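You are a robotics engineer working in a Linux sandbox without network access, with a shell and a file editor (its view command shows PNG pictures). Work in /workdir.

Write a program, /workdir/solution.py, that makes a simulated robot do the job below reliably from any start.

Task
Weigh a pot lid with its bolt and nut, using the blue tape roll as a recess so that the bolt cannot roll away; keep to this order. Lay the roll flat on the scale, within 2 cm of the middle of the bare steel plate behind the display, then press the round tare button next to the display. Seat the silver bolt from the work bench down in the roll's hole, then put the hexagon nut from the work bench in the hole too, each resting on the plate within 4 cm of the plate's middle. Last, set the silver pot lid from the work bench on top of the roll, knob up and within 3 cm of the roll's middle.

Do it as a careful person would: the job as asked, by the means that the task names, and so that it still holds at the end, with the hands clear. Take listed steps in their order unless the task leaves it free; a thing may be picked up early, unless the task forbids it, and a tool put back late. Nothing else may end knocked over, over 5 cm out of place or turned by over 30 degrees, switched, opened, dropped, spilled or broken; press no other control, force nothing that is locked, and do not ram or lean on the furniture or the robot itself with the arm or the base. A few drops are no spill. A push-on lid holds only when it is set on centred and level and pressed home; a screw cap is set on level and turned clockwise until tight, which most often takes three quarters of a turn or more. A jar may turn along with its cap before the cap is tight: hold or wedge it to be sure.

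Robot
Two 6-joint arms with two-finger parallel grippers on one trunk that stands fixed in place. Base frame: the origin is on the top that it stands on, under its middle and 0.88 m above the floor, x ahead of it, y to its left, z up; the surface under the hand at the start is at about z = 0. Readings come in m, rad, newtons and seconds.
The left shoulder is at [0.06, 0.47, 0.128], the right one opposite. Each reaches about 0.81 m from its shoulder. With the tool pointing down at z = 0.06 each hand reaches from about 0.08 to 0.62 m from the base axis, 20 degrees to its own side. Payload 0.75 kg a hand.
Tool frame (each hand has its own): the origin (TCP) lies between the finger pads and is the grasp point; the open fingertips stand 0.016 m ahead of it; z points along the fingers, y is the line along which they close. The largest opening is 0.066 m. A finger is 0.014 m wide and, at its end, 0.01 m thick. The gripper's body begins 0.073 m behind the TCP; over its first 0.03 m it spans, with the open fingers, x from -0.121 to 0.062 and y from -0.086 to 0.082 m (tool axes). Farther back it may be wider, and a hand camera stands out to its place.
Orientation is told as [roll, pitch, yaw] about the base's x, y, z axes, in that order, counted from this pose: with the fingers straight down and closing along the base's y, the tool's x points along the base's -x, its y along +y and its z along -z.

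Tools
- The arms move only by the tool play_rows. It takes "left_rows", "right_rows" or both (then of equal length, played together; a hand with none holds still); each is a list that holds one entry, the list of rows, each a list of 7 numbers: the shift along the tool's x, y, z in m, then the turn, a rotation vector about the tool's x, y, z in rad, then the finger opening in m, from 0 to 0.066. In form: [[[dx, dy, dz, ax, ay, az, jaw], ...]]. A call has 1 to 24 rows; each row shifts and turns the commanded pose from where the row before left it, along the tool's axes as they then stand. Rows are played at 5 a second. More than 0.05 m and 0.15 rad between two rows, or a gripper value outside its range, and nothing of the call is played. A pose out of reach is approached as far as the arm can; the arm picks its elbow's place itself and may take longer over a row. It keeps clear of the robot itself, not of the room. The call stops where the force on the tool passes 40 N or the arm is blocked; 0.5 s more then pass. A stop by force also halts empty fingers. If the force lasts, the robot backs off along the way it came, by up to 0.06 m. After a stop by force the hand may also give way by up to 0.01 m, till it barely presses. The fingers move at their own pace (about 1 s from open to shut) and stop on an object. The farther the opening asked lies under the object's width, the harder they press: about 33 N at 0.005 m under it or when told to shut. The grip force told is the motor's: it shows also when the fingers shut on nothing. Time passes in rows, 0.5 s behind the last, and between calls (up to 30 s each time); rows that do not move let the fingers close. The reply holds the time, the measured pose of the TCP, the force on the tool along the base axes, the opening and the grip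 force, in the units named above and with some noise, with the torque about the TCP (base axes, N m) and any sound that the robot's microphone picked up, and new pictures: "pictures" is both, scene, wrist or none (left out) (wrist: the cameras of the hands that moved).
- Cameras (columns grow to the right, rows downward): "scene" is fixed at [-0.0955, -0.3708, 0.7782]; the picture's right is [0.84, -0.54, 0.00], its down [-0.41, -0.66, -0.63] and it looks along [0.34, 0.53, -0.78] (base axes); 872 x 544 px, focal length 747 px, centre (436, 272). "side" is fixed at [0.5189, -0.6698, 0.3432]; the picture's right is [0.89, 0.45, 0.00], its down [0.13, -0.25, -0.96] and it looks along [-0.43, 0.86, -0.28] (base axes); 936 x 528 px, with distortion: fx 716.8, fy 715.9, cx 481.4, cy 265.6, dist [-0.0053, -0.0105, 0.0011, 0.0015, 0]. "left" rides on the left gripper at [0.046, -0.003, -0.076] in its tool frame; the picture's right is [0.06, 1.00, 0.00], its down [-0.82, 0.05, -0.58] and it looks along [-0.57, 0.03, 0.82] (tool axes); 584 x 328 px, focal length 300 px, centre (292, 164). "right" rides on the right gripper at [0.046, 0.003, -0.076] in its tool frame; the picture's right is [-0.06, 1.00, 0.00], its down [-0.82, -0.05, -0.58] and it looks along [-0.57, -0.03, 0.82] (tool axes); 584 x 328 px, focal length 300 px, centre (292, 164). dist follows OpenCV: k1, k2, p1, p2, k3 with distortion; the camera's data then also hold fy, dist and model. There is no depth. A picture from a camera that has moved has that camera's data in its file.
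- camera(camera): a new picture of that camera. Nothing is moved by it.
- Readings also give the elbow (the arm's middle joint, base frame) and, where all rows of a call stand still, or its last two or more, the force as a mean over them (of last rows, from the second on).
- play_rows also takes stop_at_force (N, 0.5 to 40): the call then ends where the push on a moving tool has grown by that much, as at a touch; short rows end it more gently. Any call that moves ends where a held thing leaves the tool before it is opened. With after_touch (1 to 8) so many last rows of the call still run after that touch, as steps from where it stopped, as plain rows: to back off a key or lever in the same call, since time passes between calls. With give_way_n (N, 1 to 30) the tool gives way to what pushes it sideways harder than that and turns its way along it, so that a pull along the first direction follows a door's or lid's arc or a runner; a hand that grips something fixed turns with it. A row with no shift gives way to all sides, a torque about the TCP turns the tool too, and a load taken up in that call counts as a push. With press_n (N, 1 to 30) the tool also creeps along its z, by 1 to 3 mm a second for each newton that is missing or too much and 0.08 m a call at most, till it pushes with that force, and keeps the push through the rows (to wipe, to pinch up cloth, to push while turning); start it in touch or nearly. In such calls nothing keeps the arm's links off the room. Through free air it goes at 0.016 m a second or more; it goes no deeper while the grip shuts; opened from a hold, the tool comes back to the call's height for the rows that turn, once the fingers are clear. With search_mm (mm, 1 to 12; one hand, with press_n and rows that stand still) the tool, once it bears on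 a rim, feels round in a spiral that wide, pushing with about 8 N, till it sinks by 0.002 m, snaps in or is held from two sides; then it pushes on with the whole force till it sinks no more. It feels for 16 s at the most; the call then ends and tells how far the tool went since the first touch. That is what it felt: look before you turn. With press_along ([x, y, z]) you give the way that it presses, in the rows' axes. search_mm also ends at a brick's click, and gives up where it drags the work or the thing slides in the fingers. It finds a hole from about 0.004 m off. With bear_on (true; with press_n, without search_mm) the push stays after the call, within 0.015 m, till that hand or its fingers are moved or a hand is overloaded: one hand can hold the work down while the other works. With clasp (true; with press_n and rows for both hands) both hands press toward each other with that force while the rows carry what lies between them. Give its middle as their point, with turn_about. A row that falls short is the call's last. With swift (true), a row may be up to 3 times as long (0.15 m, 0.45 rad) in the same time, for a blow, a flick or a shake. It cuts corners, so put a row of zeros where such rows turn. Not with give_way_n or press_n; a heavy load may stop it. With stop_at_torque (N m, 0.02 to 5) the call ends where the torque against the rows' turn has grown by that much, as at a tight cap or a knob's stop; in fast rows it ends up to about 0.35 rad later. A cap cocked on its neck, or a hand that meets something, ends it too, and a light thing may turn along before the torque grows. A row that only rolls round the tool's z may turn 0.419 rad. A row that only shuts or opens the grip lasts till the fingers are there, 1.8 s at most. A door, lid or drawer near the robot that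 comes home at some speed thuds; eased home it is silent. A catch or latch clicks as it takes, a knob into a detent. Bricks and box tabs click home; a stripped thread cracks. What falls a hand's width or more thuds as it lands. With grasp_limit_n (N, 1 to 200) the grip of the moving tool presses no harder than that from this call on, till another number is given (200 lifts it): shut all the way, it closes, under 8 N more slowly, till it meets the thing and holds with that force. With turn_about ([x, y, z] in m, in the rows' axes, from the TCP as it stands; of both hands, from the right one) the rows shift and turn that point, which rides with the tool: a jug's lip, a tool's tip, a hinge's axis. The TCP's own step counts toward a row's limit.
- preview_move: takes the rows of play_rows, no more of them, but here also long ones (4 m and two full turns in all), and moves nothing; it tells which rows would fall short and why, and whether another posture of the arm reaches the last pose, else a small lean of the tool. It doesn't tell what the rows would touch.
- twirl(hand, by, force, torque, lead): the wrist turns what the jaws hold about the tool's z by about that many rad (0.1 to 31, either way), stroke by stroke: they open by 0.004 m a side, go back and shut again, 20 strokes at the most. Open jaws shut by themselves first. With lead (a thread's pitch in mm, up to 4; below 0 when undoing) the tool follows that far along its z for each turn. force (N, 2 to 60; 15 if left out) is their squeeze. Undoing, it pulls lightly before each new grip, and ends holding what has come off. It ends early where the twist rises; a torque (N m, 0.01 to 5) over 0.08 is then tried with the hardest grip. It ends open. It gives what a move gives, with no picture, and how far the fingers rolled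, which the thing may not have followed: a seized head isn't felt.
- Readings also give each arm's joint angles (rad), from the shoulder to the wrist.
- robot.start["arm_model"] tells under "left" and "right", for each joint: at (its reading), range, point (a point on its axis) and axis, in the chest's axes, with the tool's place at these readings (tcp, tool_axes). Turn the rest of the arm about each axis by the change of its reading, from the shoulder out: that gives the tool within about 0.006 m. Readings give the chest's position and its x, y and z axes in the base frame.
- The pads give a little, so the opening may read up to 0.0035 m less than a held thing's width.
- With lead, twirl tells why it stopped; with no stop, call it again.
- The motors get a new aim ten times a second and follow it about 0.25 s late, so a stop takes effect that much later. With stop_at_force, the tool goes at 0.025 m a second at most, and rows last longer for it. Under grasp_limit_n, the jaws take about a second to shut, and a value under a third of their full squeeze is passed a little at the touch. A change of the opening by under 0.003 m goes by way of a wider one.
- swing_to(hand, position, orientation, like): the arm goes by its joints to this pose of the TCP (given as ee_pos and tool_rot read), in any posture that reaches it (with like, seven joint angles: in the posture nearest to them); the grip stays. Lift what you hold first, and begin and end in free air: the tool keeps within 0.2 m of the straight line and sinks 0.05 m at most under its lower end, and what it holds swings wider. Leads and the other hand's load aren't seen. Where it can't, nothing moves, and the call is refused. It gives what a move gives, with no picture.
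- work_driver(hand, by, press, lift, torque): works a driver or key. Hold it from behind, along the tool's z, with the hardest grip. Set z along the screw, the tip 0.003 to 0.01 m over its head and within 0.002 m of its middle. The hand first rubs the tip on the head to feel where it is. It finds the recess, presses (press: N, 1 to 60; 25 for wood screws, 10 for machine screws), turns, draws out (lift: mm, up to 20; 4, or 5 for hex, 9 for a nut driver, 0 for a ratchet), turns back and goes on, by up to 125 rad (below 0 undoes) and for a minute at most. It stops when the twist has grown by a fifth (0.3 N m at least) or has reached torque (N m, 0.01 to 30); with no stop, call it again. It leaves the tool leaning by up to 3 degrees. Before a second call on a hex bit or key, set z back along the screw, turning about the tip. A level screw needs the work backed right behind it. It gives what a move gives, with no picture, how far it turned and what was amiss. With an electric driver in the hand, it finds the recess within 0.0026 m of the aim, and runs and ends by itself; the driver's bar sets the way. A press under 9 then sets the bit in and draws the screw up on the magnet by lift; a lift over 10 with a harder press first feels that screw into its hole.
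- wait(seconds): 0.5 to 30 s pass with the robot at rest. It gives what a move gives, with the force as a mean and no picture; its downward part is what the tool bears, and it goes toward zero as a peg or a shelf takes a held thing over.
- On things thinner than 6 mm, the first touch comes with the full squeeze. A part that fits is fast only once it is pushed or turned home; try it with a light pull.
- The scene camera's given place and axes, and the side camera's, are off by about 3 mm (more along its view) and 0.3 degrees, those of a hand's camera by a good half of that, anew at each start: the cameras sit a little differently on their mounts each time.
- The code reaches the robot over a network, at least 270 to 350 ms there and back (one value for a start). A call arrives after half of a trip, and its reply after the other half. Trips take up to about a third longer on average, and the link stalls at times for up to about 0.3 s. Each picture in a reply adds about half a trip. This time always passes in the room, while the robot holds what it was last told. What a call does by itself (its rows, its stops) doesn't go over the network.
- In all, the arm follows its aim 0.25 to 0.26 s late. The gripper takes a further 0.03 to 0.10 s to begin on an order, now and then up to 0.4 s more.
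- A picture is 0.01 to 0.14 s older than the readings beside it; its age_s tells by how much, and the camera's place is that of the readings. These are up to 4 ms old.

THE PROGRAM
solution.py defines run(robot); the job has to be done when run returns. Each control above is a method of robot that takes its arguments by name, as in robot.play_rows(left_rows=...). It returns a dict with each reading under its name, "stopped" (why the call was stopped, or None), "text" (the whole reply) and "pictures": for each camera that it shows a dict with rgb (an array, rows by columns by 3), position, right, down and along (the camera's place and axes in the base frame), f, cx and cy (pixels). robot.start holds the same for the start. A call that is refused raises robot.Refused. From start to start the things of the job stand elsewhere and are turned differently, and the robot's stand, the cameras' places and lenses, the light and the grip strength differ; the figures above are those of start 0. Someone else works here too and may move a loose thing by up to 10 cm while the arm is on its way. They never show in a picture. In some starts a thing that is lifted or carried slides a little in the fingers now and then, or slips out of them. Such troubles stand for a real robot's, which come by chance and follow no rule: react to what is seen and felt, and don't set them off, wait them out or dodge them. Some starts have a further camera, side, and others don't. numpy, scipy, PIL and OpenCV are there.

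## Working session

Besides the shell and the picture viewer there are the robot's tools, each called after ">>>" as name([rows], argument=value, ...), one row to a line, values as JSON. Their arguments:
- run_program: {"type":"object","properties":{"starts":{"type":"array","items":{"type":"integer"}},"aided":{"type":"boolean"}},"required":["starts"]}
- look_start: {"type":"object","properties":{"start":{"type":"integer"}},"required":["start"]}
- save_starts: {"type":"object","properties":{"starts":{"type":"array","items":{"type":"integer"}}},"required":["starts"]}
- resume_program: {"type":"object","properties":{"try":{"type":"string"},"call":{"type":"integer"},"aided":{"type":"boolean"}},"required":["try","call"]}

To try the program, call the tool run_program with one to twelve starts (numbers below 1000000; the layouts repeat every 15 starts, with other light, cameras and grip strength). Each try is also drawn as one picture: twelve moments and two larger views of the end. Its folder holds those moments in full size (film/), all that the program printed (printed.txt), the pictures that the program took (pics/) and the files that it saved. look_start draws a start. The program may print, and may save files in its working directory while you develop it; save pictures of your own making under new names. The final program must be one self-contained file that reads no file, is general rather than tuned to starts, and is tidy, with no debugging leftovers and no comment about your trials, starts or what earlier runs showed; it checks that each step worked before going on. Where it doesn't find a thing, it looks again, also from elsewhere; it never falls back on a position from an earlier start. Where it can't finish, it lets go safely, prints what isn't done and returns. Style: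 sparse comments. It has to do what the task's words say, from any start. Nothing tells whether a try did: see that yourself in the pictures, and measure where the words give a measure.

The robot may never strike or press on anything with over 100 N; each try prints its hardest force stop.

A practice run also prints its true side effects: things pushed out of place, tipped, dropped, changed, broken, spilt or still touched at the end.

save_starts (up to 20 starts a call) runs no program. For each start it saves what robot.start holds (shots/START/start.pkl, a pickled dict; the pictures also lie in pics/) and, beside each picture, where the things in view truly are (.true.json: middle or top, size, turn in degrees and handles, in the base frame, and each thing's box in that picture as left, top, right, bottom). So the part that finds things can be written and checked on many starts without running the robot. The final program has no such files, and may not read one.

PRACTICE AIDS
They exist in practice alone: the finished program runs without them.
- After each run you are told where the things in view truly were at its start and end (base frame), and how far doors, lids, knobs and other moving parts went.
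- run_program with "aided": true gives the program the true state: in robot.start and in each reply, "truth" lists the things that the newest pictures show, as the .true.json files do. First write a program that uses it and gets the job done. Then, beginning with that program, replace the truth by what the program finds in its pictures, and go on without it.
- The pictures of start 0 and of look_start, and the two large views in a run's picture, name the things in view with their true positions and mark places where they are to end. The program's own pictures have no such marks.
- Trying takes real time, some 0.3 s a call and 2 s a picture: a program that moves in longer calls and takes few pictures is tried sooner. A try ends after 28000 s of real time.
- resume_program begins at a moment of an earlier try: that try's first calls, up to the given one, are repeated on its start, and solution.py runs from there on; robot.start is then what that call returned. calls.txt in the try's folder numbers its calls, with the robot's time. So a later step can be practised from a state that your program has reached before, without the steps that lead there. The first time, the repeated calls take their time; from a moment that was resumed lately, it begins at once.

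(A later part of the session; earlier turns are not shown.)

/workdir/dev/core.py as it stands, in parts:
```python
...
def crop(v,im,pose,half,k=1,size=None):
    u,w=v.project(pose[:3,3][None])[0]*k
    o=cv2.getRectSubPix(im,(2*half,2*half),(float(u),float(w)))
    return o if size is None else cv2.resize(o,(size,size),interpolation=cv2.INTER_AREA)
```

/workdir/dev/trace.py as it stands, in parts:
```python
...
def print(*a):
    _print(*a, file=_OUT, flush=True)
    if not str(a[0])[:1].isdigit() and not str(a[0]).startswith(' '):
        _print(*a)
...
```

```bash
cd /workdir && cp solution.py backup/solution_v3.py && rm -rf backup/src_v3 && cp -r src backup/src_v3; ls runs/029_start144 runs/029_start144/pics runs/029_start144/film
```

```text
runs/029_start144:
calls.txt
film
film.png
pics
printed.txt
solution.py

runs/029_start144/film:
00_0s.png
01_22s.png
02_45s.png
03_58s.png
04_104s.png
05_125s.png
06_151s.png
07_188s.png
08_224s.png
09_276s.png
10_326s.png
11_370s.png

runs/029_start144/pics:
000_left.json
000_left.png
000_right.json
000_right.png
000_scene.json
000_scene.png
000_side.json
000_side.png
003_scene.json
003_scene.png
004_side.json
004_side.png
007_left.json
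007_left.png
009_left.json
009_left.png
012_left.json
012_left.png
015_left.json
015_left.png
021_right.json
021_right.png
023_right.json
023_right.png
026_right.json
026_right.png
029_right.json
029_right.png
033_scene.json
033_scene.png
034_side.json
034_side.png
037_right.json
037_right.png
041_right.json
041_right.png
066_right.json
066_right.png
085_right.json
085_right.png
087_right.json
087_right.png
091_right.json
091_right.png
101_right.json
101_right.png
117_right.json
117_right.png
122_left.json
122_left.png
126_left.json
126_left.png
136_left.json
136_left.png
151_left.json
151_left.png
154_left.json
154_left.png
157_left.json
157_left.png
176_left.json
176_left.png
```

View /workdir/runs/029_start144/film.png

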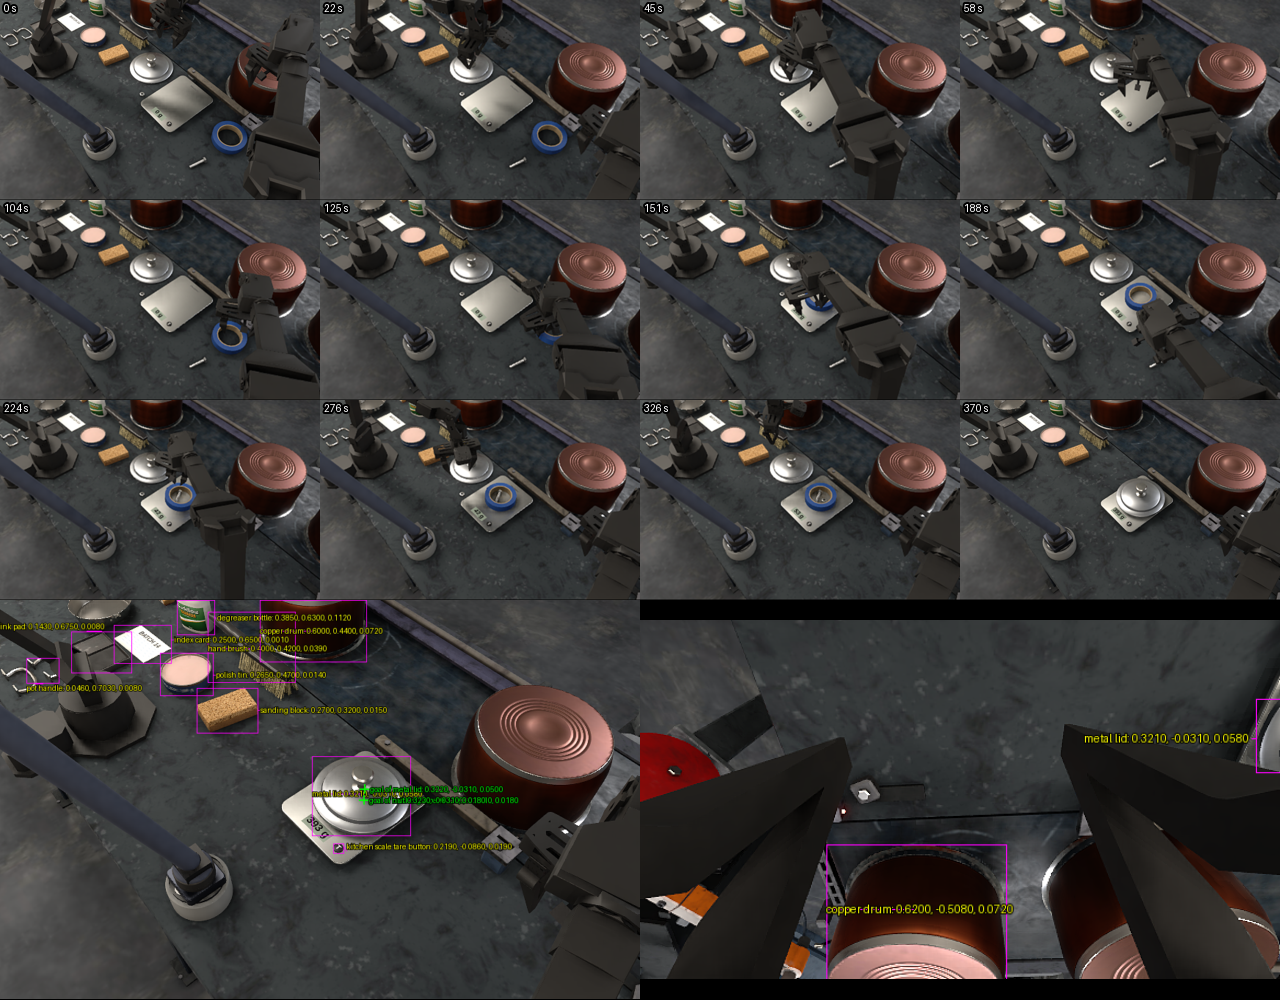

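```bash
cd /workdir && python3 -c "
from PIL import Image
a=Image.open('runs/029_start144/pics/151_left.png').convert('RGB').resize((1168,656),Image.LANCZOS)
ims=[Image.open(f'runs/029_start{s}/film/'+sorted(__import__('os').listdir(f'runs/029_start{s}/film'))[-1]).convert('RGB') for s in (144,142)]
print(ims[0].size)
S=Image.new('RGB',(1168,656+380))
S.paste(a,(0,0))
for k,i in enumerate(ims):
    w,h=i.size
    S.paste(i.crop((int(w*.40),int(h*.34),int(w*.70),int(h*.68))).resize((540,380),Image.LANCZOS),(k*584,656))
S.save('/tmp/chk144.png')
"
```

```text
(640, 400)
```

View /tmp/chk144.png

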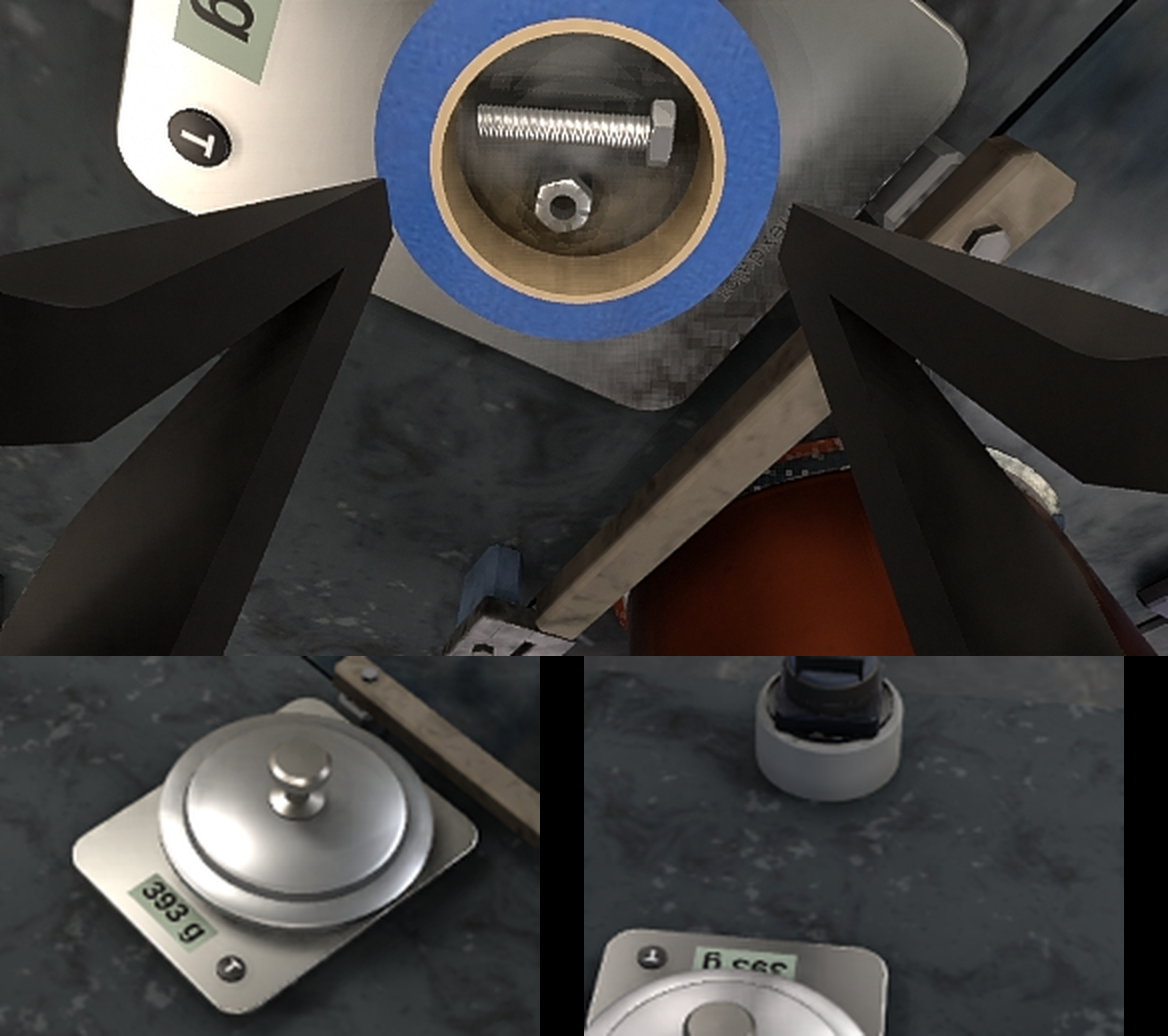

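>>> run_program(starts=[20011,31417,47123,58229,123456,234568,345679,456782,567893,678904,789015,890126])

```text
start 20011: the simulator could not run this start; take another

start 31417: the simulator could not run this start; take another

start 47123: the simulator could not run this start; take another

start 58229: the simulator could not run this start; take another

start 123456: the simulator could not run this start; take another

start 234568: the simulator could not run this start; take another

start 345679: the simulator could not run this start; take another

start 456782: the simulator could not run this start; take another

start 567893: the simulator could not run this start; take another

start 678904: the simulator could not run this start; take another

start 789015: the simulator could not run this start; take another

start 890126: the simulator could not run this start; take another
```

```bash
cd /workdir && ls runs | tail -3 && df -h /workdir /tmp | cat && cmp solution.py backup/solution_v3.py && echo same
```

```text
030_start678904
030_start789015
030_start890126
Filesystem      Size  Used Avail Use% Mounted on
/dev/vda        252G  4.5G   77G   6% /
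/dev/vda        252G  4.5G   77G   6% /
same
```

>>> run_program(starts=[152,153,154,155,156,157,158,159,160,161,162,163])

```text
start 152: the program ran to its end; ended at 357 s after 149 calls; force stops 0; side effects: none; picture: runs/031_start152/film.png
truly, at the start (base frame, m): masking tape middle [0.311, -0.214, 0.013], turned -94.0 degrees; kitchen scale pan top [0.323, -0.031, 0.018], turned -90.0 degrees; kitchen scale tare button middle [0.219, -0.086, 0.019], slid to -0.0 (shut 0.0, open 0.002); bolt middle [0.191, -0.207, 0.009], turned -44.0 degrees; nut middle [0.24, 0.094, 0.004], turned 171.0 degrees; metal lid middle [0.35, 0.17, 0.031], turned -90.0 degrees; kitchen scale middle [0.305, -0.031, 0.009], turned -90.0 degrees; copper drum middle [0.588, -0.189, 0.072], turned -70.0 degrees; sanding block middle [0.27, 0.32, 0.015], turned -10.0 degrees; hand brush middle [0.4, 0.42, 0.039], turned -87.0 degrees
truly, at the end (base frame, m): masking tape middle [0.321, -0.034, 0.031], turned -83.0 degrees; kitchen scale pan top [0.323, -0.031, 0.018], turned -90.0 degrees; kitchen scale tare button middle [0.219, -0.086, 0.019], slid to -0.0 (shut 0.0, open 0.002); bolt middle [0.315, -0.027, 0.027], turned -154.0 degrees; nut middle [0.327, -0.053, 0.022], turned 165.0 degrees; metal lid middle [0.323, -0.035, 0.058], turned -90.0 degrees; polish tin middle [0.265, 0.47, 0.014], turned -80.0 degrees; sanding block middle [0.27, 0.32, 0.015], turned -10.0 degrees; hand brush middle [0.4, 0.42, 0.039], turned -87.0 degrees; degreaser bottle middle [0.385, 0.63, 0.112], turned -70.0 degrees; index card middle [0.25, 0.65, 0.001], turned -86.0 degrees; ink pad middle [0.143, 0.675, 0.008], turned 0.0 degrees; copper drum middle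 [0.6, 0.44, 0.072], turned -90.0 degrees; pot handle middle [0.046, 0.703, 0.008], turned -81.0 degrees; copper drum middle [0.62, -0.508, 0.072], turned -20.0 degrees
truly, parts that move: kitchen scale tare button slides from 0 (shut) to 2 (open) mm: -0 at the start, -0 to 2 on the way, -0 at the end
Done.

start 153: the program ran to its end; ended at 376 s after 157 calls; force stops 0; side effects: none; picture: runs/031_start153/film.png
truly, at the start (base frame, m): masking tape middle [0.322, -0.234, 0.013], turned 8.0 degrees; kitchen scale pan top [0.323, -0.031, 0.018], turned -90.0 degrees; kitchen scale tare button middle [0.219, -0.086, 0.019], slid to -0.0 (shut 0.0, open 0.002); bolt middle [0.193, -0.177, 0.009], turned -90.0 degrees; nut middle [0.219, 0.165, 0.004], turned -26.0 degrees; metal lid middle [0.35, 0.17, 0.031], turned -90.0 degrees; kitchen scale middle [0.305, -0.031, 0.009], turned -90.0 degrees; copper drum middle [0.588, -0.189, 0.072], turned -70.0 degrees; sanding block middle [0.27, 0.32, 0.015], turned -10.0 degrees; copper drum middle [0.62, -0.508, 0.072], turned -20.0 degrees; hand brush middle [0.4, 0.42, 0.039], turned -87.0 degrees
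truly, at the end (base frame, m): masking tape middle [0.321, -0.036, 0.031], turned 1.0 degrees; kitchen scale pan top [0.323, -0.031, 0.018], turned -90.0 degrees; kitchen scale tare button middle [0.219, -0.086, 0.019], slid to -0.0 (shut 0.0, open 0.002); bolt middle [0.315, -0.03, 0.027], turned -153.0 degrees; nut middle [0.328, -0.059, 0.022], turned -75.0 degrees; metal lid middle [0.323, -0.036, 0.058], turned -89.0 degrees; polish tin middle [0.265, 0.47, 0.014], turned -80.0 degrees; sanding block middle [0.27, 0.32, 0.015], turned -10.0 degrees; hand brush middle [0.4, 0.42, 0.039], turned -87.0 degrees; degreaser bottle trigger middle [0.375, 0.659, 0.18], turned to -0.0 degrees (shut 0.0, open 20.0); degreaser bottle middle [0.385, 0.63, 0.112], turned -70.0 degrees; index card middle [0.25, 0.65, 0.001], turned -86.0 degrees; ink pad middle [0.143, 0.675, 0.008], turned 0.0 degrees; copper drum middle [0.6, 0.44, 0.072], turned -90.0 degrees; pot handle middle [0.046, 0.703, 0.008], turned -81.0 degrees; copper drum middle [0.62, -0.508, 0.072], turned -20.0 degrees
truly, parts that move: kitchen scale tare button slides from 0 (shut) to 2 (open) mm: -0 at the start, -0 to 2 on the way, -0 at the end; degreaser bottle trigger turns from 0 (shut) to 20 (open) degrees: -0 at the start, -0 to -0 on the way, -0 at the end
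bolt: it is no longer there
Done.

start 154: the program ran to its end; ended at 415 s after 172 calls; force stops 0; side effects: none; picture: runs/031_start154/film.png
truly, at the start (base frame, m): masking tape middle [0.324, -0.296, 0.013], turned -59.0 degrees; kitchen scale pan top [0.323, -0.081, 0.018], turned -90.0 degrees; kitchen scale tare button middle [0.219, -0.136, 0.019], slid to -0.0 (shut 0.0, open 0.002); bolt middle [0.192, -0.23, 0.009], turned 3.0 degrees; nut middle [0.232, 0.14, 0.004], turned 150.0 degrees; metal lid middle [0.35, 0.12, 0.031], turned -90.0 degrees; kitchen scale middle [0.305, -0.081, 0.009], turned -90.0 degrees; sanding block middle [0.27, 0.27, 0.015], turned -10.0 degrees; copper drum middle [0.588, -0.239, 0.072], turned -70.0 degrees; hand brush middle [0.4, 0.37, 0.039], turned -87.0 degrees
truly, at the end (base frame, m): masking tape middle [0.321, -0.081, 0.031], turned -60.0 degrees; kitchen scale pan top [0.323, -0.081, 0.018], turned -90.0 degrees; kitchen scale tare button middle [0.219, -0.136, 0.019], slid to -0.0 (shut 0.0, open 0.002); bolt middle [0.32, -0.072, 0.027], turned 25.0 degrees; nut middle [0.327, -0.1, 0.022], turned 118.0 degrees; metal lid middle [0.32, -0.083, 0.058], turned -72.0 degrees; degreaser bottle trigger middle [0.375, 0.609, 0.18], turned to -0.0 degrees (shut 0.0, open 20.0); polish tin middle [0.265, 0.42, 0.014], turned -80.0 degrees; degreaser bottle middle [0.385, 0.58, 0.112], turned -70.0 degrees; hand brush middle [0.4, 0.37, 0.039], turned -87.0 degrees; sanding block middle [0.27, 0.27, 0.015], turned -10.0 degrees; index card middle [0.25, 0.6, 0.001], turned -86.0 degrees; ink pad middle [0.143, 0.625, 0.008], turned 0.0 degrees; pot handle middle [0.046,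 0.653, 0.008], turned -81.0 degrees; copper drum middle [0.6, 0.39, 0.072], turned -90.0 degrees; pot handle middle [-0.018, 0.649, 0.008], turned -90.0 degrees
truly, parts that move: kitchen scale tare button slides from 0 (shut) to 2 (open) mm: -0 at the start, -0 to 2 on the way, -0 at the end; degreaser bottle trigger turns from 0 (shut) to 20 (open) degrees: -0 at the start, -0 to -0 on the way, -0 at the end
lid: it slipped out of the fingers
Done.

start 155: the program ran to its end; ended at 349 s after 148 calls; force stops 0; side effects: none; picture: runs/031_start155/film.png
truly, at the start (base frame, m): masking tape middle [0.325, -0.226, 0.013], turned -66.0 degrees; kitchen scale pan top [0.323, -0.031, 0.018], turned -90.0 degrees; kitchen scale tare button middle [0.219, -0.086, 0.019], slid to -0.0 (shut 0.0, open 0.002); bolt middle [0.197, -0.218, 0.009], turned -149.0 degrees; nut middle [0.207, 0.079, 0.004], turned -6.0 degrees; metal lid middle [0.38, 0.164, 0.031], turned -91.0 degrees; kitchen scale middle [0.305, -0.031, 0.009], turned -90.0 degrees; copper drum middle [0.588, -0.189, 0.072], turned -70.0 degrees; sanding block middle [0.27, 0.32, 0.015], turned -10.0 degrees; hand brush middle [0.4, 0.42, 0.039], turned -87.0 degrees; copper drum middle [0.62, -0.508, 0.072], turned -20.0 degrees
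truly, at the end (base frame, m): masking tape middle [0.32, -0.033, 0.031], turned -56.0 degrees; kitchen scale pan top [0.323, -0.031, 0.018], turned -90.0 degrees; kitchen scale tare button middle [0.219, -0.086, 0.019], slid to -0.0 (shut 0.0, open 0.002); bolt middle [0.313, -0.024, 0.027], turned -153.0 degrees; nut middle [0.326, -0.054, 0.022], turned -14.0 degrees; metal lid middle [0.322, -0.034, 0.058], turned -167.0 degrees; polish tin middle [0.265, 0.47, 0.014], turned -80.0 degrees; sanding block middle [0.27, 0.32, 0.015], turned -10.0 degrees; hand brush middle [0.4, 0.42, 0.039], turned -87.0 degrees; degreaser bottle trigger middle [0.375, 0.659, 0.18], turned to -0.0 degrees (shut 0.0, open 20.0); degreaser bottle middle [0.385, 0.63, 0.112], turned -70.0 degrees; index card middle [0.25, 0.65, 0.001], turned -86.0 degrees; ink pad middle [0.143, 0.675, 0.008], turned 0.0 degrees; copper drum middle [0.6, 0.44, 0.072], turned -90.0 degrees; pot handle middle [0.046, 0.703, 0.008], turned -81.0 degrees; copper drum middle [0.62, -0.508, 0.072], turned -20.0 degrees
truly, parts that move: kitchen scale tare button slides from 0 (shut) to 2 (open) mm: -0 at the start, -0 to 2 on the way, -0 at the end; degreaser bottle trigger turns from 0 (shut) to 20 (open) degrees: -0 at the start, -0 to -0 on the way, -0 at the end
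Done.

start 156: the program ran to its end; ended at 365 s after 149 calls; force stops 0; side effects: none; picture: runs/031_start156/film.png
truly, at the start (base frame, m): masking tape middle [0.33, -0.269, 0.013], turned 7.0 degrees; kitchen scale pan top [0.323, -0.081, 0.018], turned -90.0 degrees; kitchen scale tare button middle [0.219, -0.136, 0.019], slid to -0.0 (shut 0.0, open 0.002); bolt middle [0.198, -0.281, 0.009], turned 109.0 degrees; nut middle [0.215, 0.056, 0.004], turned 32.0 degrees; metal lid middle [0.372, 0.115, 0.031], turned -1.0 degrees; kitchen scale middle [0.305, -0.081, 0.009], turned -90.0 degrees; sanding block middle [0.27, 0.27, 0.015], turned -10.0 degrees; hand brush middle [0.4, 0.37, 0.039], turned -87.0 degrees; copper drum middle [0.588, -0.239, 0.072], turned -70.0 degrees; copper drum middle [0.62, -0.558, 0.072], turned -20.0 degrees
truly, at the end (base frame, m): masking tape middle [0.32, -0.084, 0.031], turned 3.0 degrees; kitchen scale pan top [0.323, -0.081, 0.018], turned -90.0 degrees; kitchen scale tare button middle [0.219, -0.136, 0.019], slid to -0.0 (shut 0.0, open 0.002); bolt middle [0.319, -0.075, 0.027], turned 24.0 degrees; nut middle [0.328, -0.095, 0.022], turned 60.0 degrees; metal lid middle [0.322, -0.084, 0.058], turned -76.0 degrees; degreaser bottle trigger middle [0.375, 0.609, 0.18], turned to -0.0 degrees (shut 0.0, open 20.0); polish tin middle [0.265, 0.42, 0.014], turned -80.0 degrees; degreaser bottle middle [0.385, 0.58, 0.112], turned -70.0 degrees; hand brush middle [0.4, 0.37, 0.039], turned -87.0 degrees; sanding block middle [0.27, 0.27, 0.015], turned -10.0 degrees; index card middle [0.25, 0.6, 0.001], turned -86.0 degrees; ink pad middle [0.143, 0.625, 0.008], turned 0.0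 degrees; copper drum middle [0.6, 0.39, 0.072], turned -90.0 degrees; rubber stamp middle [0.385, 0.73, 0.039], turned -90.0 degrees; steel parts dish middle [0.235, 0.76, 0.021], turned -90.0 degrees
truly, parts that move: kitchen scale tare button slides from 0 (shut) to 2 (open) mm: -0 at the start, -0 to 2.1 on the way, -0 at the end; degreaser bottle trigger turns from 0 (shut) to 20 (open) degrees: -0 at the start, -0 to -0 on the way, -0 at the end
Done.

start 157: the program ran to its end; ended at 359 s after 153 calls; force stops 0; side effects: none; picture: runs/031_start157/film.png
truly, at the start (base frame, m): masking tape middle [0.34, -0.21, 0.013], turned -90.0 degrees; kitchen scale pan top [0.323, -0.031, 0.018], turned -90.0 degrees; kitchen scale tare button middle [0.219, -0.086, 0.019], slid to -0.0 (shut 0.0, open 0.002); bolt middle [0.231, -0.164, 0.009], turned -71.0 degrees; nut middle [0.211, 0.169, 0.004], turned -101.0 degrees; metal lid middle [0.35, 0.17, 0.031], turned -90.0 degrees; kitchen scale middle [0.305, -0.031, 0.009], turned -90.0 degrees; copper drum middle [0.588, -0.189, 0.072], turned -70.0 degrees; sanding block middle [0.27, 0.32, 0.015], turned -10.0 degrees; hand brush middle [0.4, 0.42, 0.039], turned -87.0 degrees
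truly, at the end (base frame, m): masking tape middle [0.32, -0.03, 0.031], turned -89.0 degrees; kitchen scale pan top [0.323, -0.032, 0.018], turned -89.0 degrees; kitchen scale tare button middle [0.221, -0.09, 0.019], slid to -0.0 (shut 0.0, open 0.002); bolt middle [0.312, -0.021, 0.027], turned -154.0 degrees; nut middle [0.323, -0.046, 0.022], turned -135.0 degrees; metal lid middle [0.32, -0.03, 0.058], turned -90.0 degrees; polish tin middle [0.265, 0.47, 0.014], turned -80.0 degrees; sanding block middle [0.27, 0.32, 0.015], turned -10.0 degrees; hand brush middle [0.4, 0.42, 0.039], turned -87.0 degrees; degreaser bottle trigger middle [0.375, 0.659, 0.18], turned to -0.0 degrees (shut 0.0, open 20.0); degreaser bottle middle [0.385, 0.63, 0.112], turned -70.0 degrees; index card middle [0.25, 0.65, 0.001], turned -86.0 degrees; ink pad middle [0.143, 0.675, 0.008], turned 0.0 degrees; copper drum middle [0.6, 0.44, 0.072], turned -90.0 degrees
truly, parts that move: kitchen scale tare button slides from 0 (shut) to 2 (open) mm: -0 at the start, -0 to 2 on the way, -0 at the end; degreaser bottle trigger turns from 0 (shut) to 20 (open) degrees: -0 at the start, -0 to -0 on the way, -0 at the end
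Done.

start 158: the program ran to its end; ended at 346 s after 149 calls; force stops 0; side effects: none; picture: runs/031_start158/film.png
truly, at the start (base frame, m): masking tape middle [0.325, -0.176, 0.013], turned 85.0 degrees; kitchen scale pan top [0.323, 0.019, 0.018], turned -90.0 degrees; kitchen scale tare button middle [0.219, -0.036, 0.019], slid to -0.0 (shut 0.0, open 0.002); bolt middle [0.199, -0.139, 0.009], turned 7.0 degrees; nut middle [0.197, 0.189, 0.004], turned 179.0 degrees; metal lid middle [0.35, 0.22, 0.031], turned -90.0 degrees; kitchen scale middle [0.305, 0.019, 0.009], turned -90.0 degrees; copper drum middle [0.588, -0.139, 0.072], turned -70.0 degrees; sanding block middle [0.27, 0.37, 0.015], turned -10.0 degrees; hand brush middle [0.4, 0.47, 0.039], turned -87.0 degrees; copper drum middle [0.62, -0.458, 0.072], turned -20.0 degrees
truly, at the end (base frame, m): masking tape middle [0.323, 0.022, 0.031], turned 105.0 degrees; kitchen scale pan top [0.323, 0.019, 0.018], turned -90.0 degrees; kitchen scale tare button middle [0.219, -0.036, 0.019], slid to -0.0 (shut 0.0, open 0.002); bolt middle [0.321, 0.028, 0.027], turned 29.0 degrees; nut middle [0.334, 0.01, 0.022], turned -180.0 degrees; metal lid middle [0.322, 0.021, 0.058], turned -90.0 degrees; sanding block middle [0.27, 0.37, 0.015], turned -10.0 degrees; polish tin middle [0.265, 0.52, 0.014], turned -80.0 degrees; hand brush middle [0.4, 0.47, 0.039], turned -87.0 degrees; degreaser bottle trigger middle [0.375, 0.709, 0.18], turned to -0.0 degrees (shut 0.0, open 20.0); degreaser bottle middle [0.385, 0.68, 0.112], turned -70.0 degrees; index card middle [0.25, 0.7, 0.001], turned -86.0 degrees; ink pad middle [0.143, 0.725, 0.008], turned 0.0 degrees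; copper drum middle [0.6, 0.49, 0.072], turned -90.0 degrees; copper drum middle [0.62, -0.458, 0.072], turned -20.0 degrees
truly, parts that move: kitchen scale tare button slides from 0 (shut) to 2 (open) mm: -0 at the start, -0 to 2 on the way, -0 at the end; degreaser bottle trigger turns from 0 (shut) to 20 (open) degrees: -0 at the start, -0 to -0 on the way, -0 at the end
Done.

start 159: the program ran to its end; ended at 379 s after 159 calls; force stops 0; side effects: none; picture: runs/031_start159/film.png
truly, at the start (base frame, m): masking tape middle [0.339, -0.249, 0.013], turned -163.0 degrees; kitchen scale pan top [0.323, -0.031, 0.018], turned -90.0 degrees; kitchen scale tare button middle [0.219, -0.086, 0.019], slid to -0.0 (shut 0.0, open 0.002); bolt middle [0.197, -0.246, 0.009], turned 164.0 degrees; nut middle [0.235, 0.084, 0.004], turned 128.0 degrees; metal lid middle [0.35, 0.17, 0.031], turned -90.0 degrees; kitchen scale middle [0.305, -0.031, 0.009], turned -90.0 degrees; copper drum middle [0.588, -0.189, 0.072], turned -70.0 degrees; sanding block middle [0.27, 0.32, 0.015], turned -10.0 degrees; hand brush middle [0.4, 0.42, 0.039], turned -87.0 degrees; copper drum middle [0.62, -0.508, 0.072], turned -20.0 degrees
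truly, at the end (base frame, m): masking tape middle [0.323, -0.031, 0.031], turned -163.0 degrees; kitchen scale pan top [0.323, -0.031, 0.018], turned -90.0 degrees; kitchen scale tare button middle [0.219, -0.086, 0.019], slid to -0.0 (shut 0.0, open 0.002); bolt middle [0.316, -0.023, 0.027], turned -153.0 degrees; nut middle [0.329, -0.05, 0.022], turned 166.0 degrees; metal lid middle [0.323, -0.032, 0.058], turned -90.0 degrees; polish tin middle [0.265, 0.47, 0.014], turned -80.0 degrees; sanding block middle [0.27, 0.32, 0.015], turned -10.0 degrees; hand brush middle [0.4, 0.42, 0.039], turned -87.0 degrees; degreaser bottle trigger middle [0.375, 0.659, 0.18], turned to -0.0 degrees (shut 0.0, open 20.0); degreaser bottle middle [0.385, 0.63, 0.112], turned -70.0 degrees; index card middle [0.25, 0.65, 0.001], turned -86.0 degrees; ink pad middle [0.143, 0.675, 0.008], turned 0.0 degrees; copper drum middle [0.6, 0.44, 0.072], turned -90.0 degrees; pot handle middle [0.046, 0.703, 0.008], turned -81.0 degrees; copper drum middle [0.62, -0.508, 0.072], turned -20.0 degrees
truly, parts that move: kitchen scale tare button slides from 0 (shut) to 2 (open) mm: -0 at the start, -0 to 2 on the way, -0 at the end; degreaser bottle trigger turns from 0 (shut) to 20 (open) degrees: -0 at the start, -0 to -0 on the way, -0 at the end
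bolt: it is no longer there
Done.

start 160: the program ran to its end; ended at 382 s after 150 calls; force stops 0; side effects: none; picture: runs/031_start160/film.png
truly, at the start (base frame, m): masking tape middle [0.329, -0.281, 0.013], turned -35.0 degrees; kitchen scale pan top [0.323, -0.081, 0.018], turned -90.0 degrees; kitchen scale tare button middle [0.219, -0.136, 0.019], slid to -0.0 (shut 0.0, open 0.002); bolt middle [0.195, -0.213, 0.009], turned -157.0 degrees; nut middle [0.238, 0.069, 0.004], turned -44.0 degrees; metal lid middle [0.35, 0.12, 0.031], turned -90.0 degrees; kitchen scale middle [0.305, -0.081, 0.009], turned -90.0 degrees; sanding block middle [0.27, 0.27, 0.015], turned -10.0 degrees; copper drum middle [0.588, -0.239, 0.072], turned -70.0 degrees; hand brush middle [0.4, 0.37, 0.039], turned -87.0 degrees; copper drum middle [0.62, -0.558, 0.072], turned -20.0 degrees; polish tin middle [0.265, 0.42, 0.014], turned -80.0 degrees; copper drum middle [0.6, 0.39, 0.072], turned -90.0 degrees
truly, at the end (base frame, m): masking tape middle [0.322, -0.08, 0.031], turned -33.0 degrees; kitchen scale pan top [0.323, -0.081, 0.018], turned -90.0 degrees; kitchen scale tare button middle [0.219, -0.136, 0.019], slid to -0.0 (shut 0.0, open 0.002); bolt middle [0.317, -0.074, 0.027], turned -156.0 degrees; nut middle [0.327, -0.094, 0.022], turned -135.0 degrees; metal lid middle [0.324, -0.08, 0.058], turned -75.0 degrees; degreaser bottle trigger middle [0.375, 0.609, 0.18], turned to -0.0 degrees (shut 0.0, open 20.0); polish tin middle [0.265, 0.42, 0.014], turned -80.0 degrees; degreaser bottle middle [0.385, 0.58, 0.112], turned -70.0 degrees; hand brush middle [0.4, 0.37, 0.039], turned -87.0 degrees; sanding block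 middle [0.27, 0.27, 0.015], turned -10.0 degrees; index card middle [0.25, 0.6, 0.001], turned -86.0 degrees; ink pad middle [0.143, 0.625, 0.008], turned 0.0 degrees; pot handle middle [0.046, 0.653, 0.008], turned -81.0 degrees; copper drum middle [0.6, 0.39, 0.072], turned -90.0 degrees; rubber stamp middle [0.385, 0.73, 0.039], turned -90.0 degrees
truly, parts that move: kitchen scale tare button slides from 0 (shut) to 2 (open) mm: -0 at the start, -0 to 2 on the way, -0 at the end; degreaser bottle trigger turns from 0 (shut) to 20 (open) degrees: -0 at the start, -0 to -0 on the way, -0 at the end
Done.

start 161: the program ran to its end; ended at 416 s after 174 calls; force stops 0; side effects: none; picture: runs/031_start161/film.png
truly, at the start (base frame, m): masking tape middle [0.327, -0.199, 0.013], turned 63.0 degrees; kitchen scale pan top [0.323, 0.019, 0.018], turned -90.0 degrees; kitchen scale tare button middle [0.219, -0.036, 0.019], slid to -0.0 (shut 0.0, open 0.002); bolt middle [0.206, -0.183, 0.009], turned -109.0 degrees; nut middle [0.239, 0.273, 0.004], turned 150.0 degrees; metal lid middle [0.356, 0.211, 0.031], turned 2.0 degrees; kitchen scale middle [0.305, 0.019, 0.009], turned -90.0 degrees; copper drum middle [0.588, -0.139, 0.072], turned -70.0 degrees; sanding block middle [0.27, 0.37, 0.015], turned -10.0 degrees; hand brush middle [0.4, 0.47, 0.039], turned -87.0 degrees; copper drum middle [0.62, -0.458, 0.072], turned -20.0 degrees
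truly, at the end (base frame, m): masking tape middle [0.323, 0.018, 0.031], turned 104.0 degrees; kitchen scale pan top [0.323, 0.019, 0.018], turned -90.0 degrees; kitchen scale tare button middle [0.219, -0.036, 0.019], slid to -0.0 (shut 0.0, open 0.002); bolt middle [0.317, 0.025, 0.027], turned -150.0 degrees; nut middle [0.328, 0.003, 0.022], turned 122.0 degrees; metal lid middle [0.321, 0.019, 0.058], turned 4.0 degrees; sanding block middle [0.27, 0.37, 0.015], turned -10.0 degrees; polish tin middle [0.265, 0.52, 0.014], turned -80.0 degrees; hand brush middle [0.4, 0.47, 0.039], turned -87.0 degrees; copper drum middle [0.6, 0.49, 0.072], turned -90.0 degrees; copper drum middle [0.62, -0.458, 0.072], turned -20.0 degrees
truly, parts that move: kitchen scale tare button slides from 0 (shut) to 2 (open) mm: -0 at the start, -0 to 2 on the way, -0 at the end
roll: it is no longer there
lid: it slipped out of the fingers
Done.

start 162: the program ran to its end; ended at 366 s after 151 calls; force stops 0; side effects: none; picture: runs/031_start162/film.png
truly, at the start (base frame, m): masking tape middle [0.321, -0.25, 0.013], turned -160.0 degrees; kitchen scale pan top [0.323, -0.081, 0.018], turned -90.0 degrees; kitchen scale tare button middle [0.219, -0.136, 0.019], slid to -0.0 (shut 0.0, open 0.002); bolt middle [0.206, -0.27, 0.009], turned 114.0 degrees; nut middle [0.188, 0.028, 0.004], turned 175.0 degrees; metal lid middle [0.35, 0.12, 0.031], turned -90.0 degrees; kitchen scale middle [0.305, -0.081, 0.009], turned -90.0 degrees; copper drum middle [0.62, -0.558, 0.072], turned -20.0 degrees; sanding block middle [0.27, 0.27, 0.015], turned -10.0 degrees; copper drum middle [0.588, -0.239, 0.072], turned -70.0 degrees; hand brush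 middle [0.4, 0.37, 0.039], turned -87.0 degrees
truly, at the end (base frame, m): masking tape middle [0.323, -0.079, 0.031], turned -157.0 degrees; kitchen scale pan top [0.323, -0.081, 0.018], turned -90.0 degrees; kitchen scale tare button middle [0.219, -0.136, 0.019], slid to -0.0 (shut 0.0, open 0.002); bolt middle [0.321, -0.07, 0.027], turned 26.0 degrees; nut middle [0.331, -0.091, 0.022], turned -180.0 degrees; metal lid middle [0.325, -0.08, 0.058], turned -89.0 degrees; polish tin middle [0.265, 0.42, 0.014], turned -80.0 degrees; hand brush middle [0.4, 0.37, 0.039], turned -87.0 degrees; sanding block middle [0.27, 0.27, 0.015], turned -10.0 degrees; copper drum middle [0.6, 0.39, 0.072], turned -90.0 degrees; kitchen scale middle [0.305, -0.081, 0.009], turned -90.0 degrees; copper drum middle [0.588, -0.239, 0.072], turned -70.0 degrees
truly, parts that move: kitchen scale tare button slides from 0 (shut) to 2 (open) mm: -0 at the start, -0 to 2 on the way, -0 at the end
Done.

start 163: the program ran to its end; ended at 377 s after 154 calls; force stops 0; side effects: none; picture: runs/031_start163/film.png
truly, at the start (base frame, m): masking tape middle [0.331, -0.214, 0.013], turned -164.0 degrees; kitchen scale pan top [0.323, -0.031, 0.018], turned -90.0 degrees; kitchen scale tare button middle [0.219, -0.086, 0.019], slid to -0.0 (shut 0.0, open 0.002); bolt middle [0.213, -0.194, 0.009], turned 90.0 degrees; nut middle [0.237, 0.181, 0.004], turned 119.0 degrees; metal lid middle [0.35, 0.17, 0.031], turned -90.0 degrees; copper drum middle [0.588, -0.189, 0.072], turned -70.0 degrees; kitchen scale middle [0.305, -0.031, 0.009], turned -90.0 degrees; sanding block middle [0.27, 0.32, 0.015], turned -10.0 degrees; hand brush middle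 [0.4, 0.42, 0.039], turned -87.0 degrees; copper drum middle [0.62, -0.508, 0.072], turned -20.0 degrees
truly, at the end (base frame, m): masking tape middle [0.32, -0.031, 0.031], turned -165.0 degrees; kitchen scale pan top [0.323, -0.031, 0.018], turned -90.0 degrees; kitchen scale tare button middle [0.219, -0.086, 0.019], slid to -0.0 (shut 0.0, open 0.002); bolt middle [0.318, -0.021, 0.027], turned 26.0 degrees; nut middle [0.335, -0.046, 0.022], turned 76.0 degrees; metal lid middle [0.32, -0.032, 0.058], turned -91.0 degrees; polish tin middle [0.265, 0.47, 0.014], turned -80.0 degrees; sanding block middle [0.27, 0.32, 0.015], turned -10.0 degrees; hand brush middle [0.4, 0.42, 0.039], turned -87.0 degrees; degreaser bottle middle [0.385, 0.63, 0.112], turned -70.0 degrees; index card middle [0.25, 0.65, 0.001], turned -86.0 degrees; ink pad middle [0.143, 0.675, 0.008], turned 0.0 degrees; copper drum middle [0.6, 0.44, 0.072], turned -90.0 degrees; pot handle middle [0.046, 0.703, 0.008], turned -81.0 degrees; copper drum middle [0.62, -0.508, 0.072], turned -20.0 degrees
truly, parts that move: kitchen scale tare button slides from 0 (shut) to 2 (open) mm: -0 at the start, -0 to 2 on the way, -0 at the end
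bolt: it is no longer there
Done.
```

```bash
cd /workdir; for d in runs/030_*; do echo "$d: $(ls $d | tr '\n' ' ') pics=$(ls $d/pics 2>/dev/null | wc -l) $(cat $d/printed.txt 2>/dev/null | tr '\n' '|' | cut -c1-200)"; done; cmp solution.py backup/solution_v3.py && echo same; grep -nE "open\(|truth|pickle|_DROPS|_MOVES|import os" solution.py | head; grep -n "#" solution.py | grep -v -- "-----"
```

```text
runs/030_start123456: pics printed.txt solution.py  pics=54 
runs/030_start20011: pics printed.txt solution.py  pics=50 
runs/030_start234568: pics printed.txt solution.py  pics=48 bolt: it is no longer there|
runs/030_start31417: pics printed.txt solution.py  pics=54 roll: it is no longer there|
runs/030_start345679: pics printed.txt solution.py  pics=56 
runs/030_start456782: pics printed.txt solution.py  pics=52 
runs/030_start47123: pics printed.txt solution.py  pics=50 
runs/030_start567893: pics printed.txt solution.py  pics=50 
runs/030_start58229: pics printed.txt solution.py  pics=52 
runs/030_start678904: pics printed.txt solution.py  pics=50 
runs/030_start789015: pics printed.txt solution.py  pics=54 roll: it is no longer there|
runs/030_start890126: pics printed.txt solution.py  pics=56 bolt: it is no longer there|
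same
21:BENCH = (0.03, 0.45, -0.56, 0.56)  # the working area: x from and to, y from and to
22:WIDE, TIP = 0.066, 0.016  # the largest opening, and how far the fingertips stand ahead of the TCP
142:# Where the fingertips go, the hand's turn, the thing's width there, and how awkward it is.
204:        # Only on the dark bench must a steel part be lighter than its ground.
362:# The postures in which each thing may come to lie.
370:FAINT = 0.018  # the relative gradient at which an edge counts half
550:JOINTS = [0, 1, 3, 4, 5, 6]  # of the seven readings, the joints that move
650:    # Command minus reading of a joint that turns back, then forth; the shoulder's is per metre of reach.
953:        # The arms are calibrated on the scale's noted pose, so that stays as it is.
1071:# The grip is the tool's pose in the thing's frame.
1119:            # Across the other arm's way and a little towards it, to leave room for the nut.
1139:        # On the roll's rim, the fingers must stay well over the wall.
1180:        # A thing that has been found here again and again may be hidden from just above.
1197:        # The fingers centre the thing along the line on which they close.
```

View /workdir/runs/031_start157/film.png

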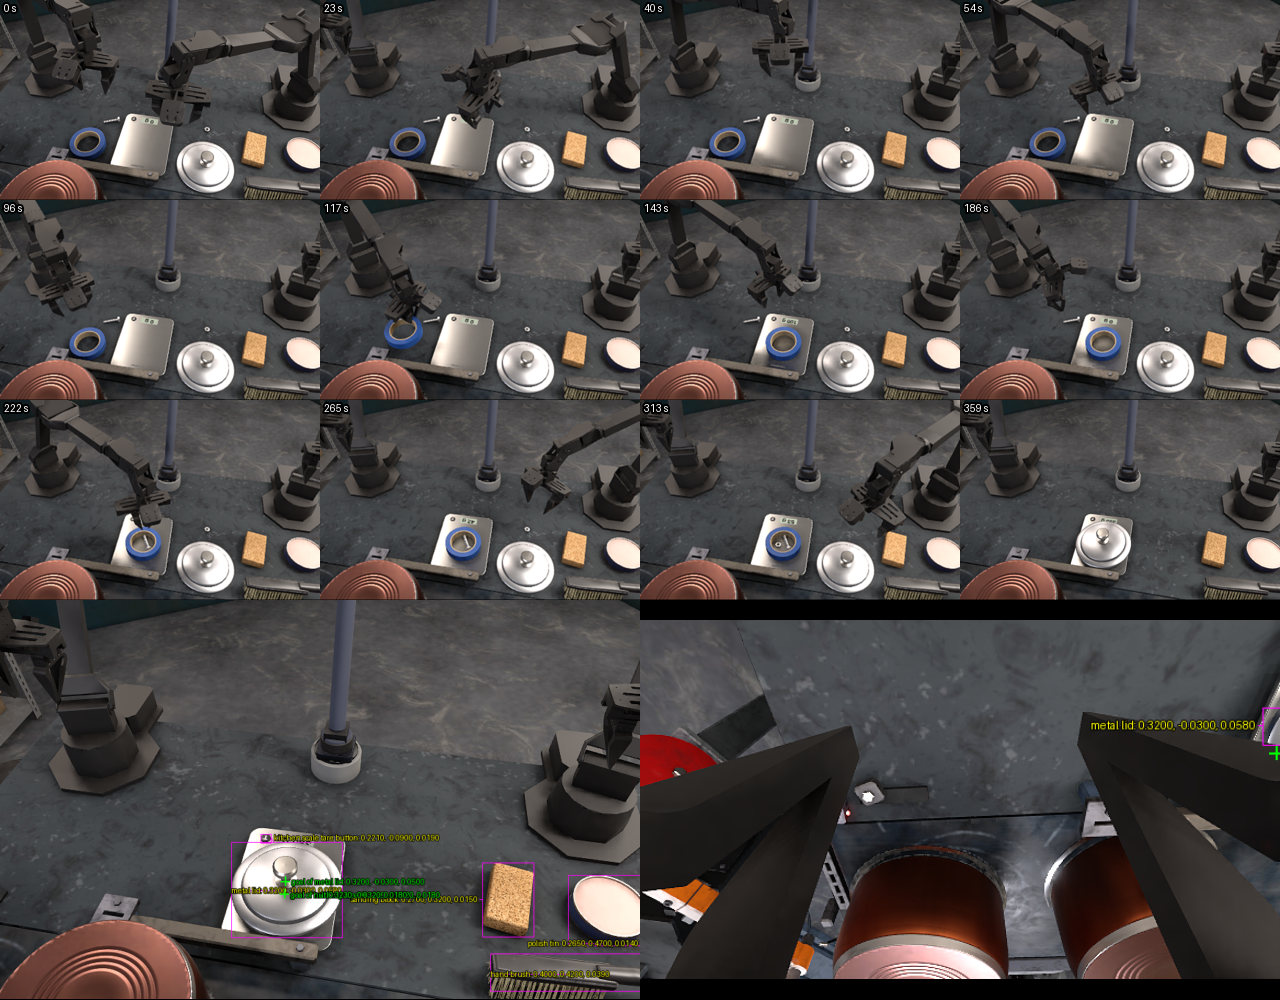

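```bash
cd /workdir && for d in runs/030_*; do f=$(ls $d/pics/*.png | sort | tail -1); g=$(ls $d/pics/*.png | sort | head -1); echo "$(basename $d) first $(date -r $g +%T) last $(basename $f) $(date -r $f +%T) printed $(date -r $d/printed.txt +%T)"; done; echo; for d in runs/031_start15[2-4]; do f=$(ls $d/pics/*.png | sort | tail -1); g=$(ls $d/pics/*.png | sort | head -1); echo "$(basename $d) first $(date -r $g +%T) last $(basename $f) $(date -r $f +%T)"; done
python3 -c "
from PIL import Image, ImageDraw
import glob
ds=sorted(glob.glob('runs/030_*'))
S=Image.new('RGB',(4*300,3*170))
for k,d in enumerate(ds):
    f=sorted(glob.glob(d+'/pics/*.png'))[-1]
    try: i=Image.open(f).convert('RGB').resize((300,170))
    except Exception as e: print(f,e); continue
    ImageDraw.Draw(i).text((3,3),d[9:]+' '+f.split('/')[-1],fill='yellow')
    S.paste(i,(k%4*300,k//4*170))
S.save('/tmp/cut.png')"
```

```text
030_start123456 first 00:00:00 last 134_right.png 00:00:00 printed 21:41:01
030_start20011 first 00:00:00 last 120_right.png 00:00:00 printed 21:42:14
030_start234568 first 00:00:00 last 096_right.png 00:00:00 printed 21:51:06
030_start31417 first 00:00:00 last 128_left.png 00:00:00 printed 21:47:59
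030_start345679 first 00:00:00 last 151_right.png 00:00:00 printed 21:41:02
030_start456782 first 00:00:00 last 123_left.png 00:00:00 printed 21:41:03
030_start47123 first 00:00:00 last 122_left.png 00:00:00 printed 21:42:07
030_start567893 first 00:00:00 last 122_left.png 00:00:00 printed 21:41:31
030_start58229 first 00:00:00 last 124_left.png 00:00:00 printed 21:41:31
030_start678904 first 00:00:00 last 122_left.png 00:00:00 printed 21:42:01
030_start789015 first 00:00:00 last 129_left.png 00:00:00 printed 21:48:19
030_start890126 first 00:00:00 last 132_left.png 00:00:00 printed 21:49:56

031_start152 first 00:00:00 last 176_left.png 00:00:00
031_start153 first 00:00:00 last 185_left.png 00:00:00
031_start154 first 00:00:00 last 202_left.png 00:00:00
```

View /tmp/cut.png

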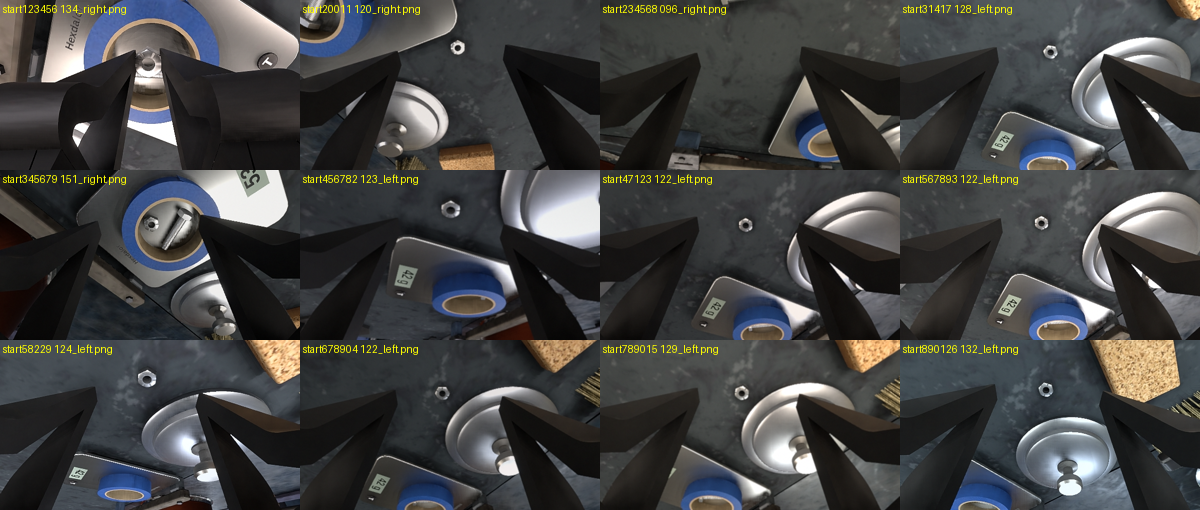

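```bash
cd /workdir && free -m; (dmesg 2>/dev/null | grep -iE "oom|killed" | tail -5); cat /sys/fs/cgroup/memory.events 2>/dev/null; uptime
cat > /tmp/memlog.sh <<'E'
for i in $(seq 1 400); do echo "$(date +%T) $(free -m | awk 'NR==2{print $3,$7}') $(ps -eo rss --sort=-rss | sed -n 2p)"; sleep 5; done > /tmp/mem.log
E
nohup setsid bash /tmp/memlog.sh >/dev/null 2>&1 &
```

```text
               total        used        free      shared  buff/cache   available
Mem:            3987         300        3765          13          91        3687
Swap:              0           0           0
 22:36:26 up  6:18,  0 users,  load average: 0.04, 0.78, 2.82
```

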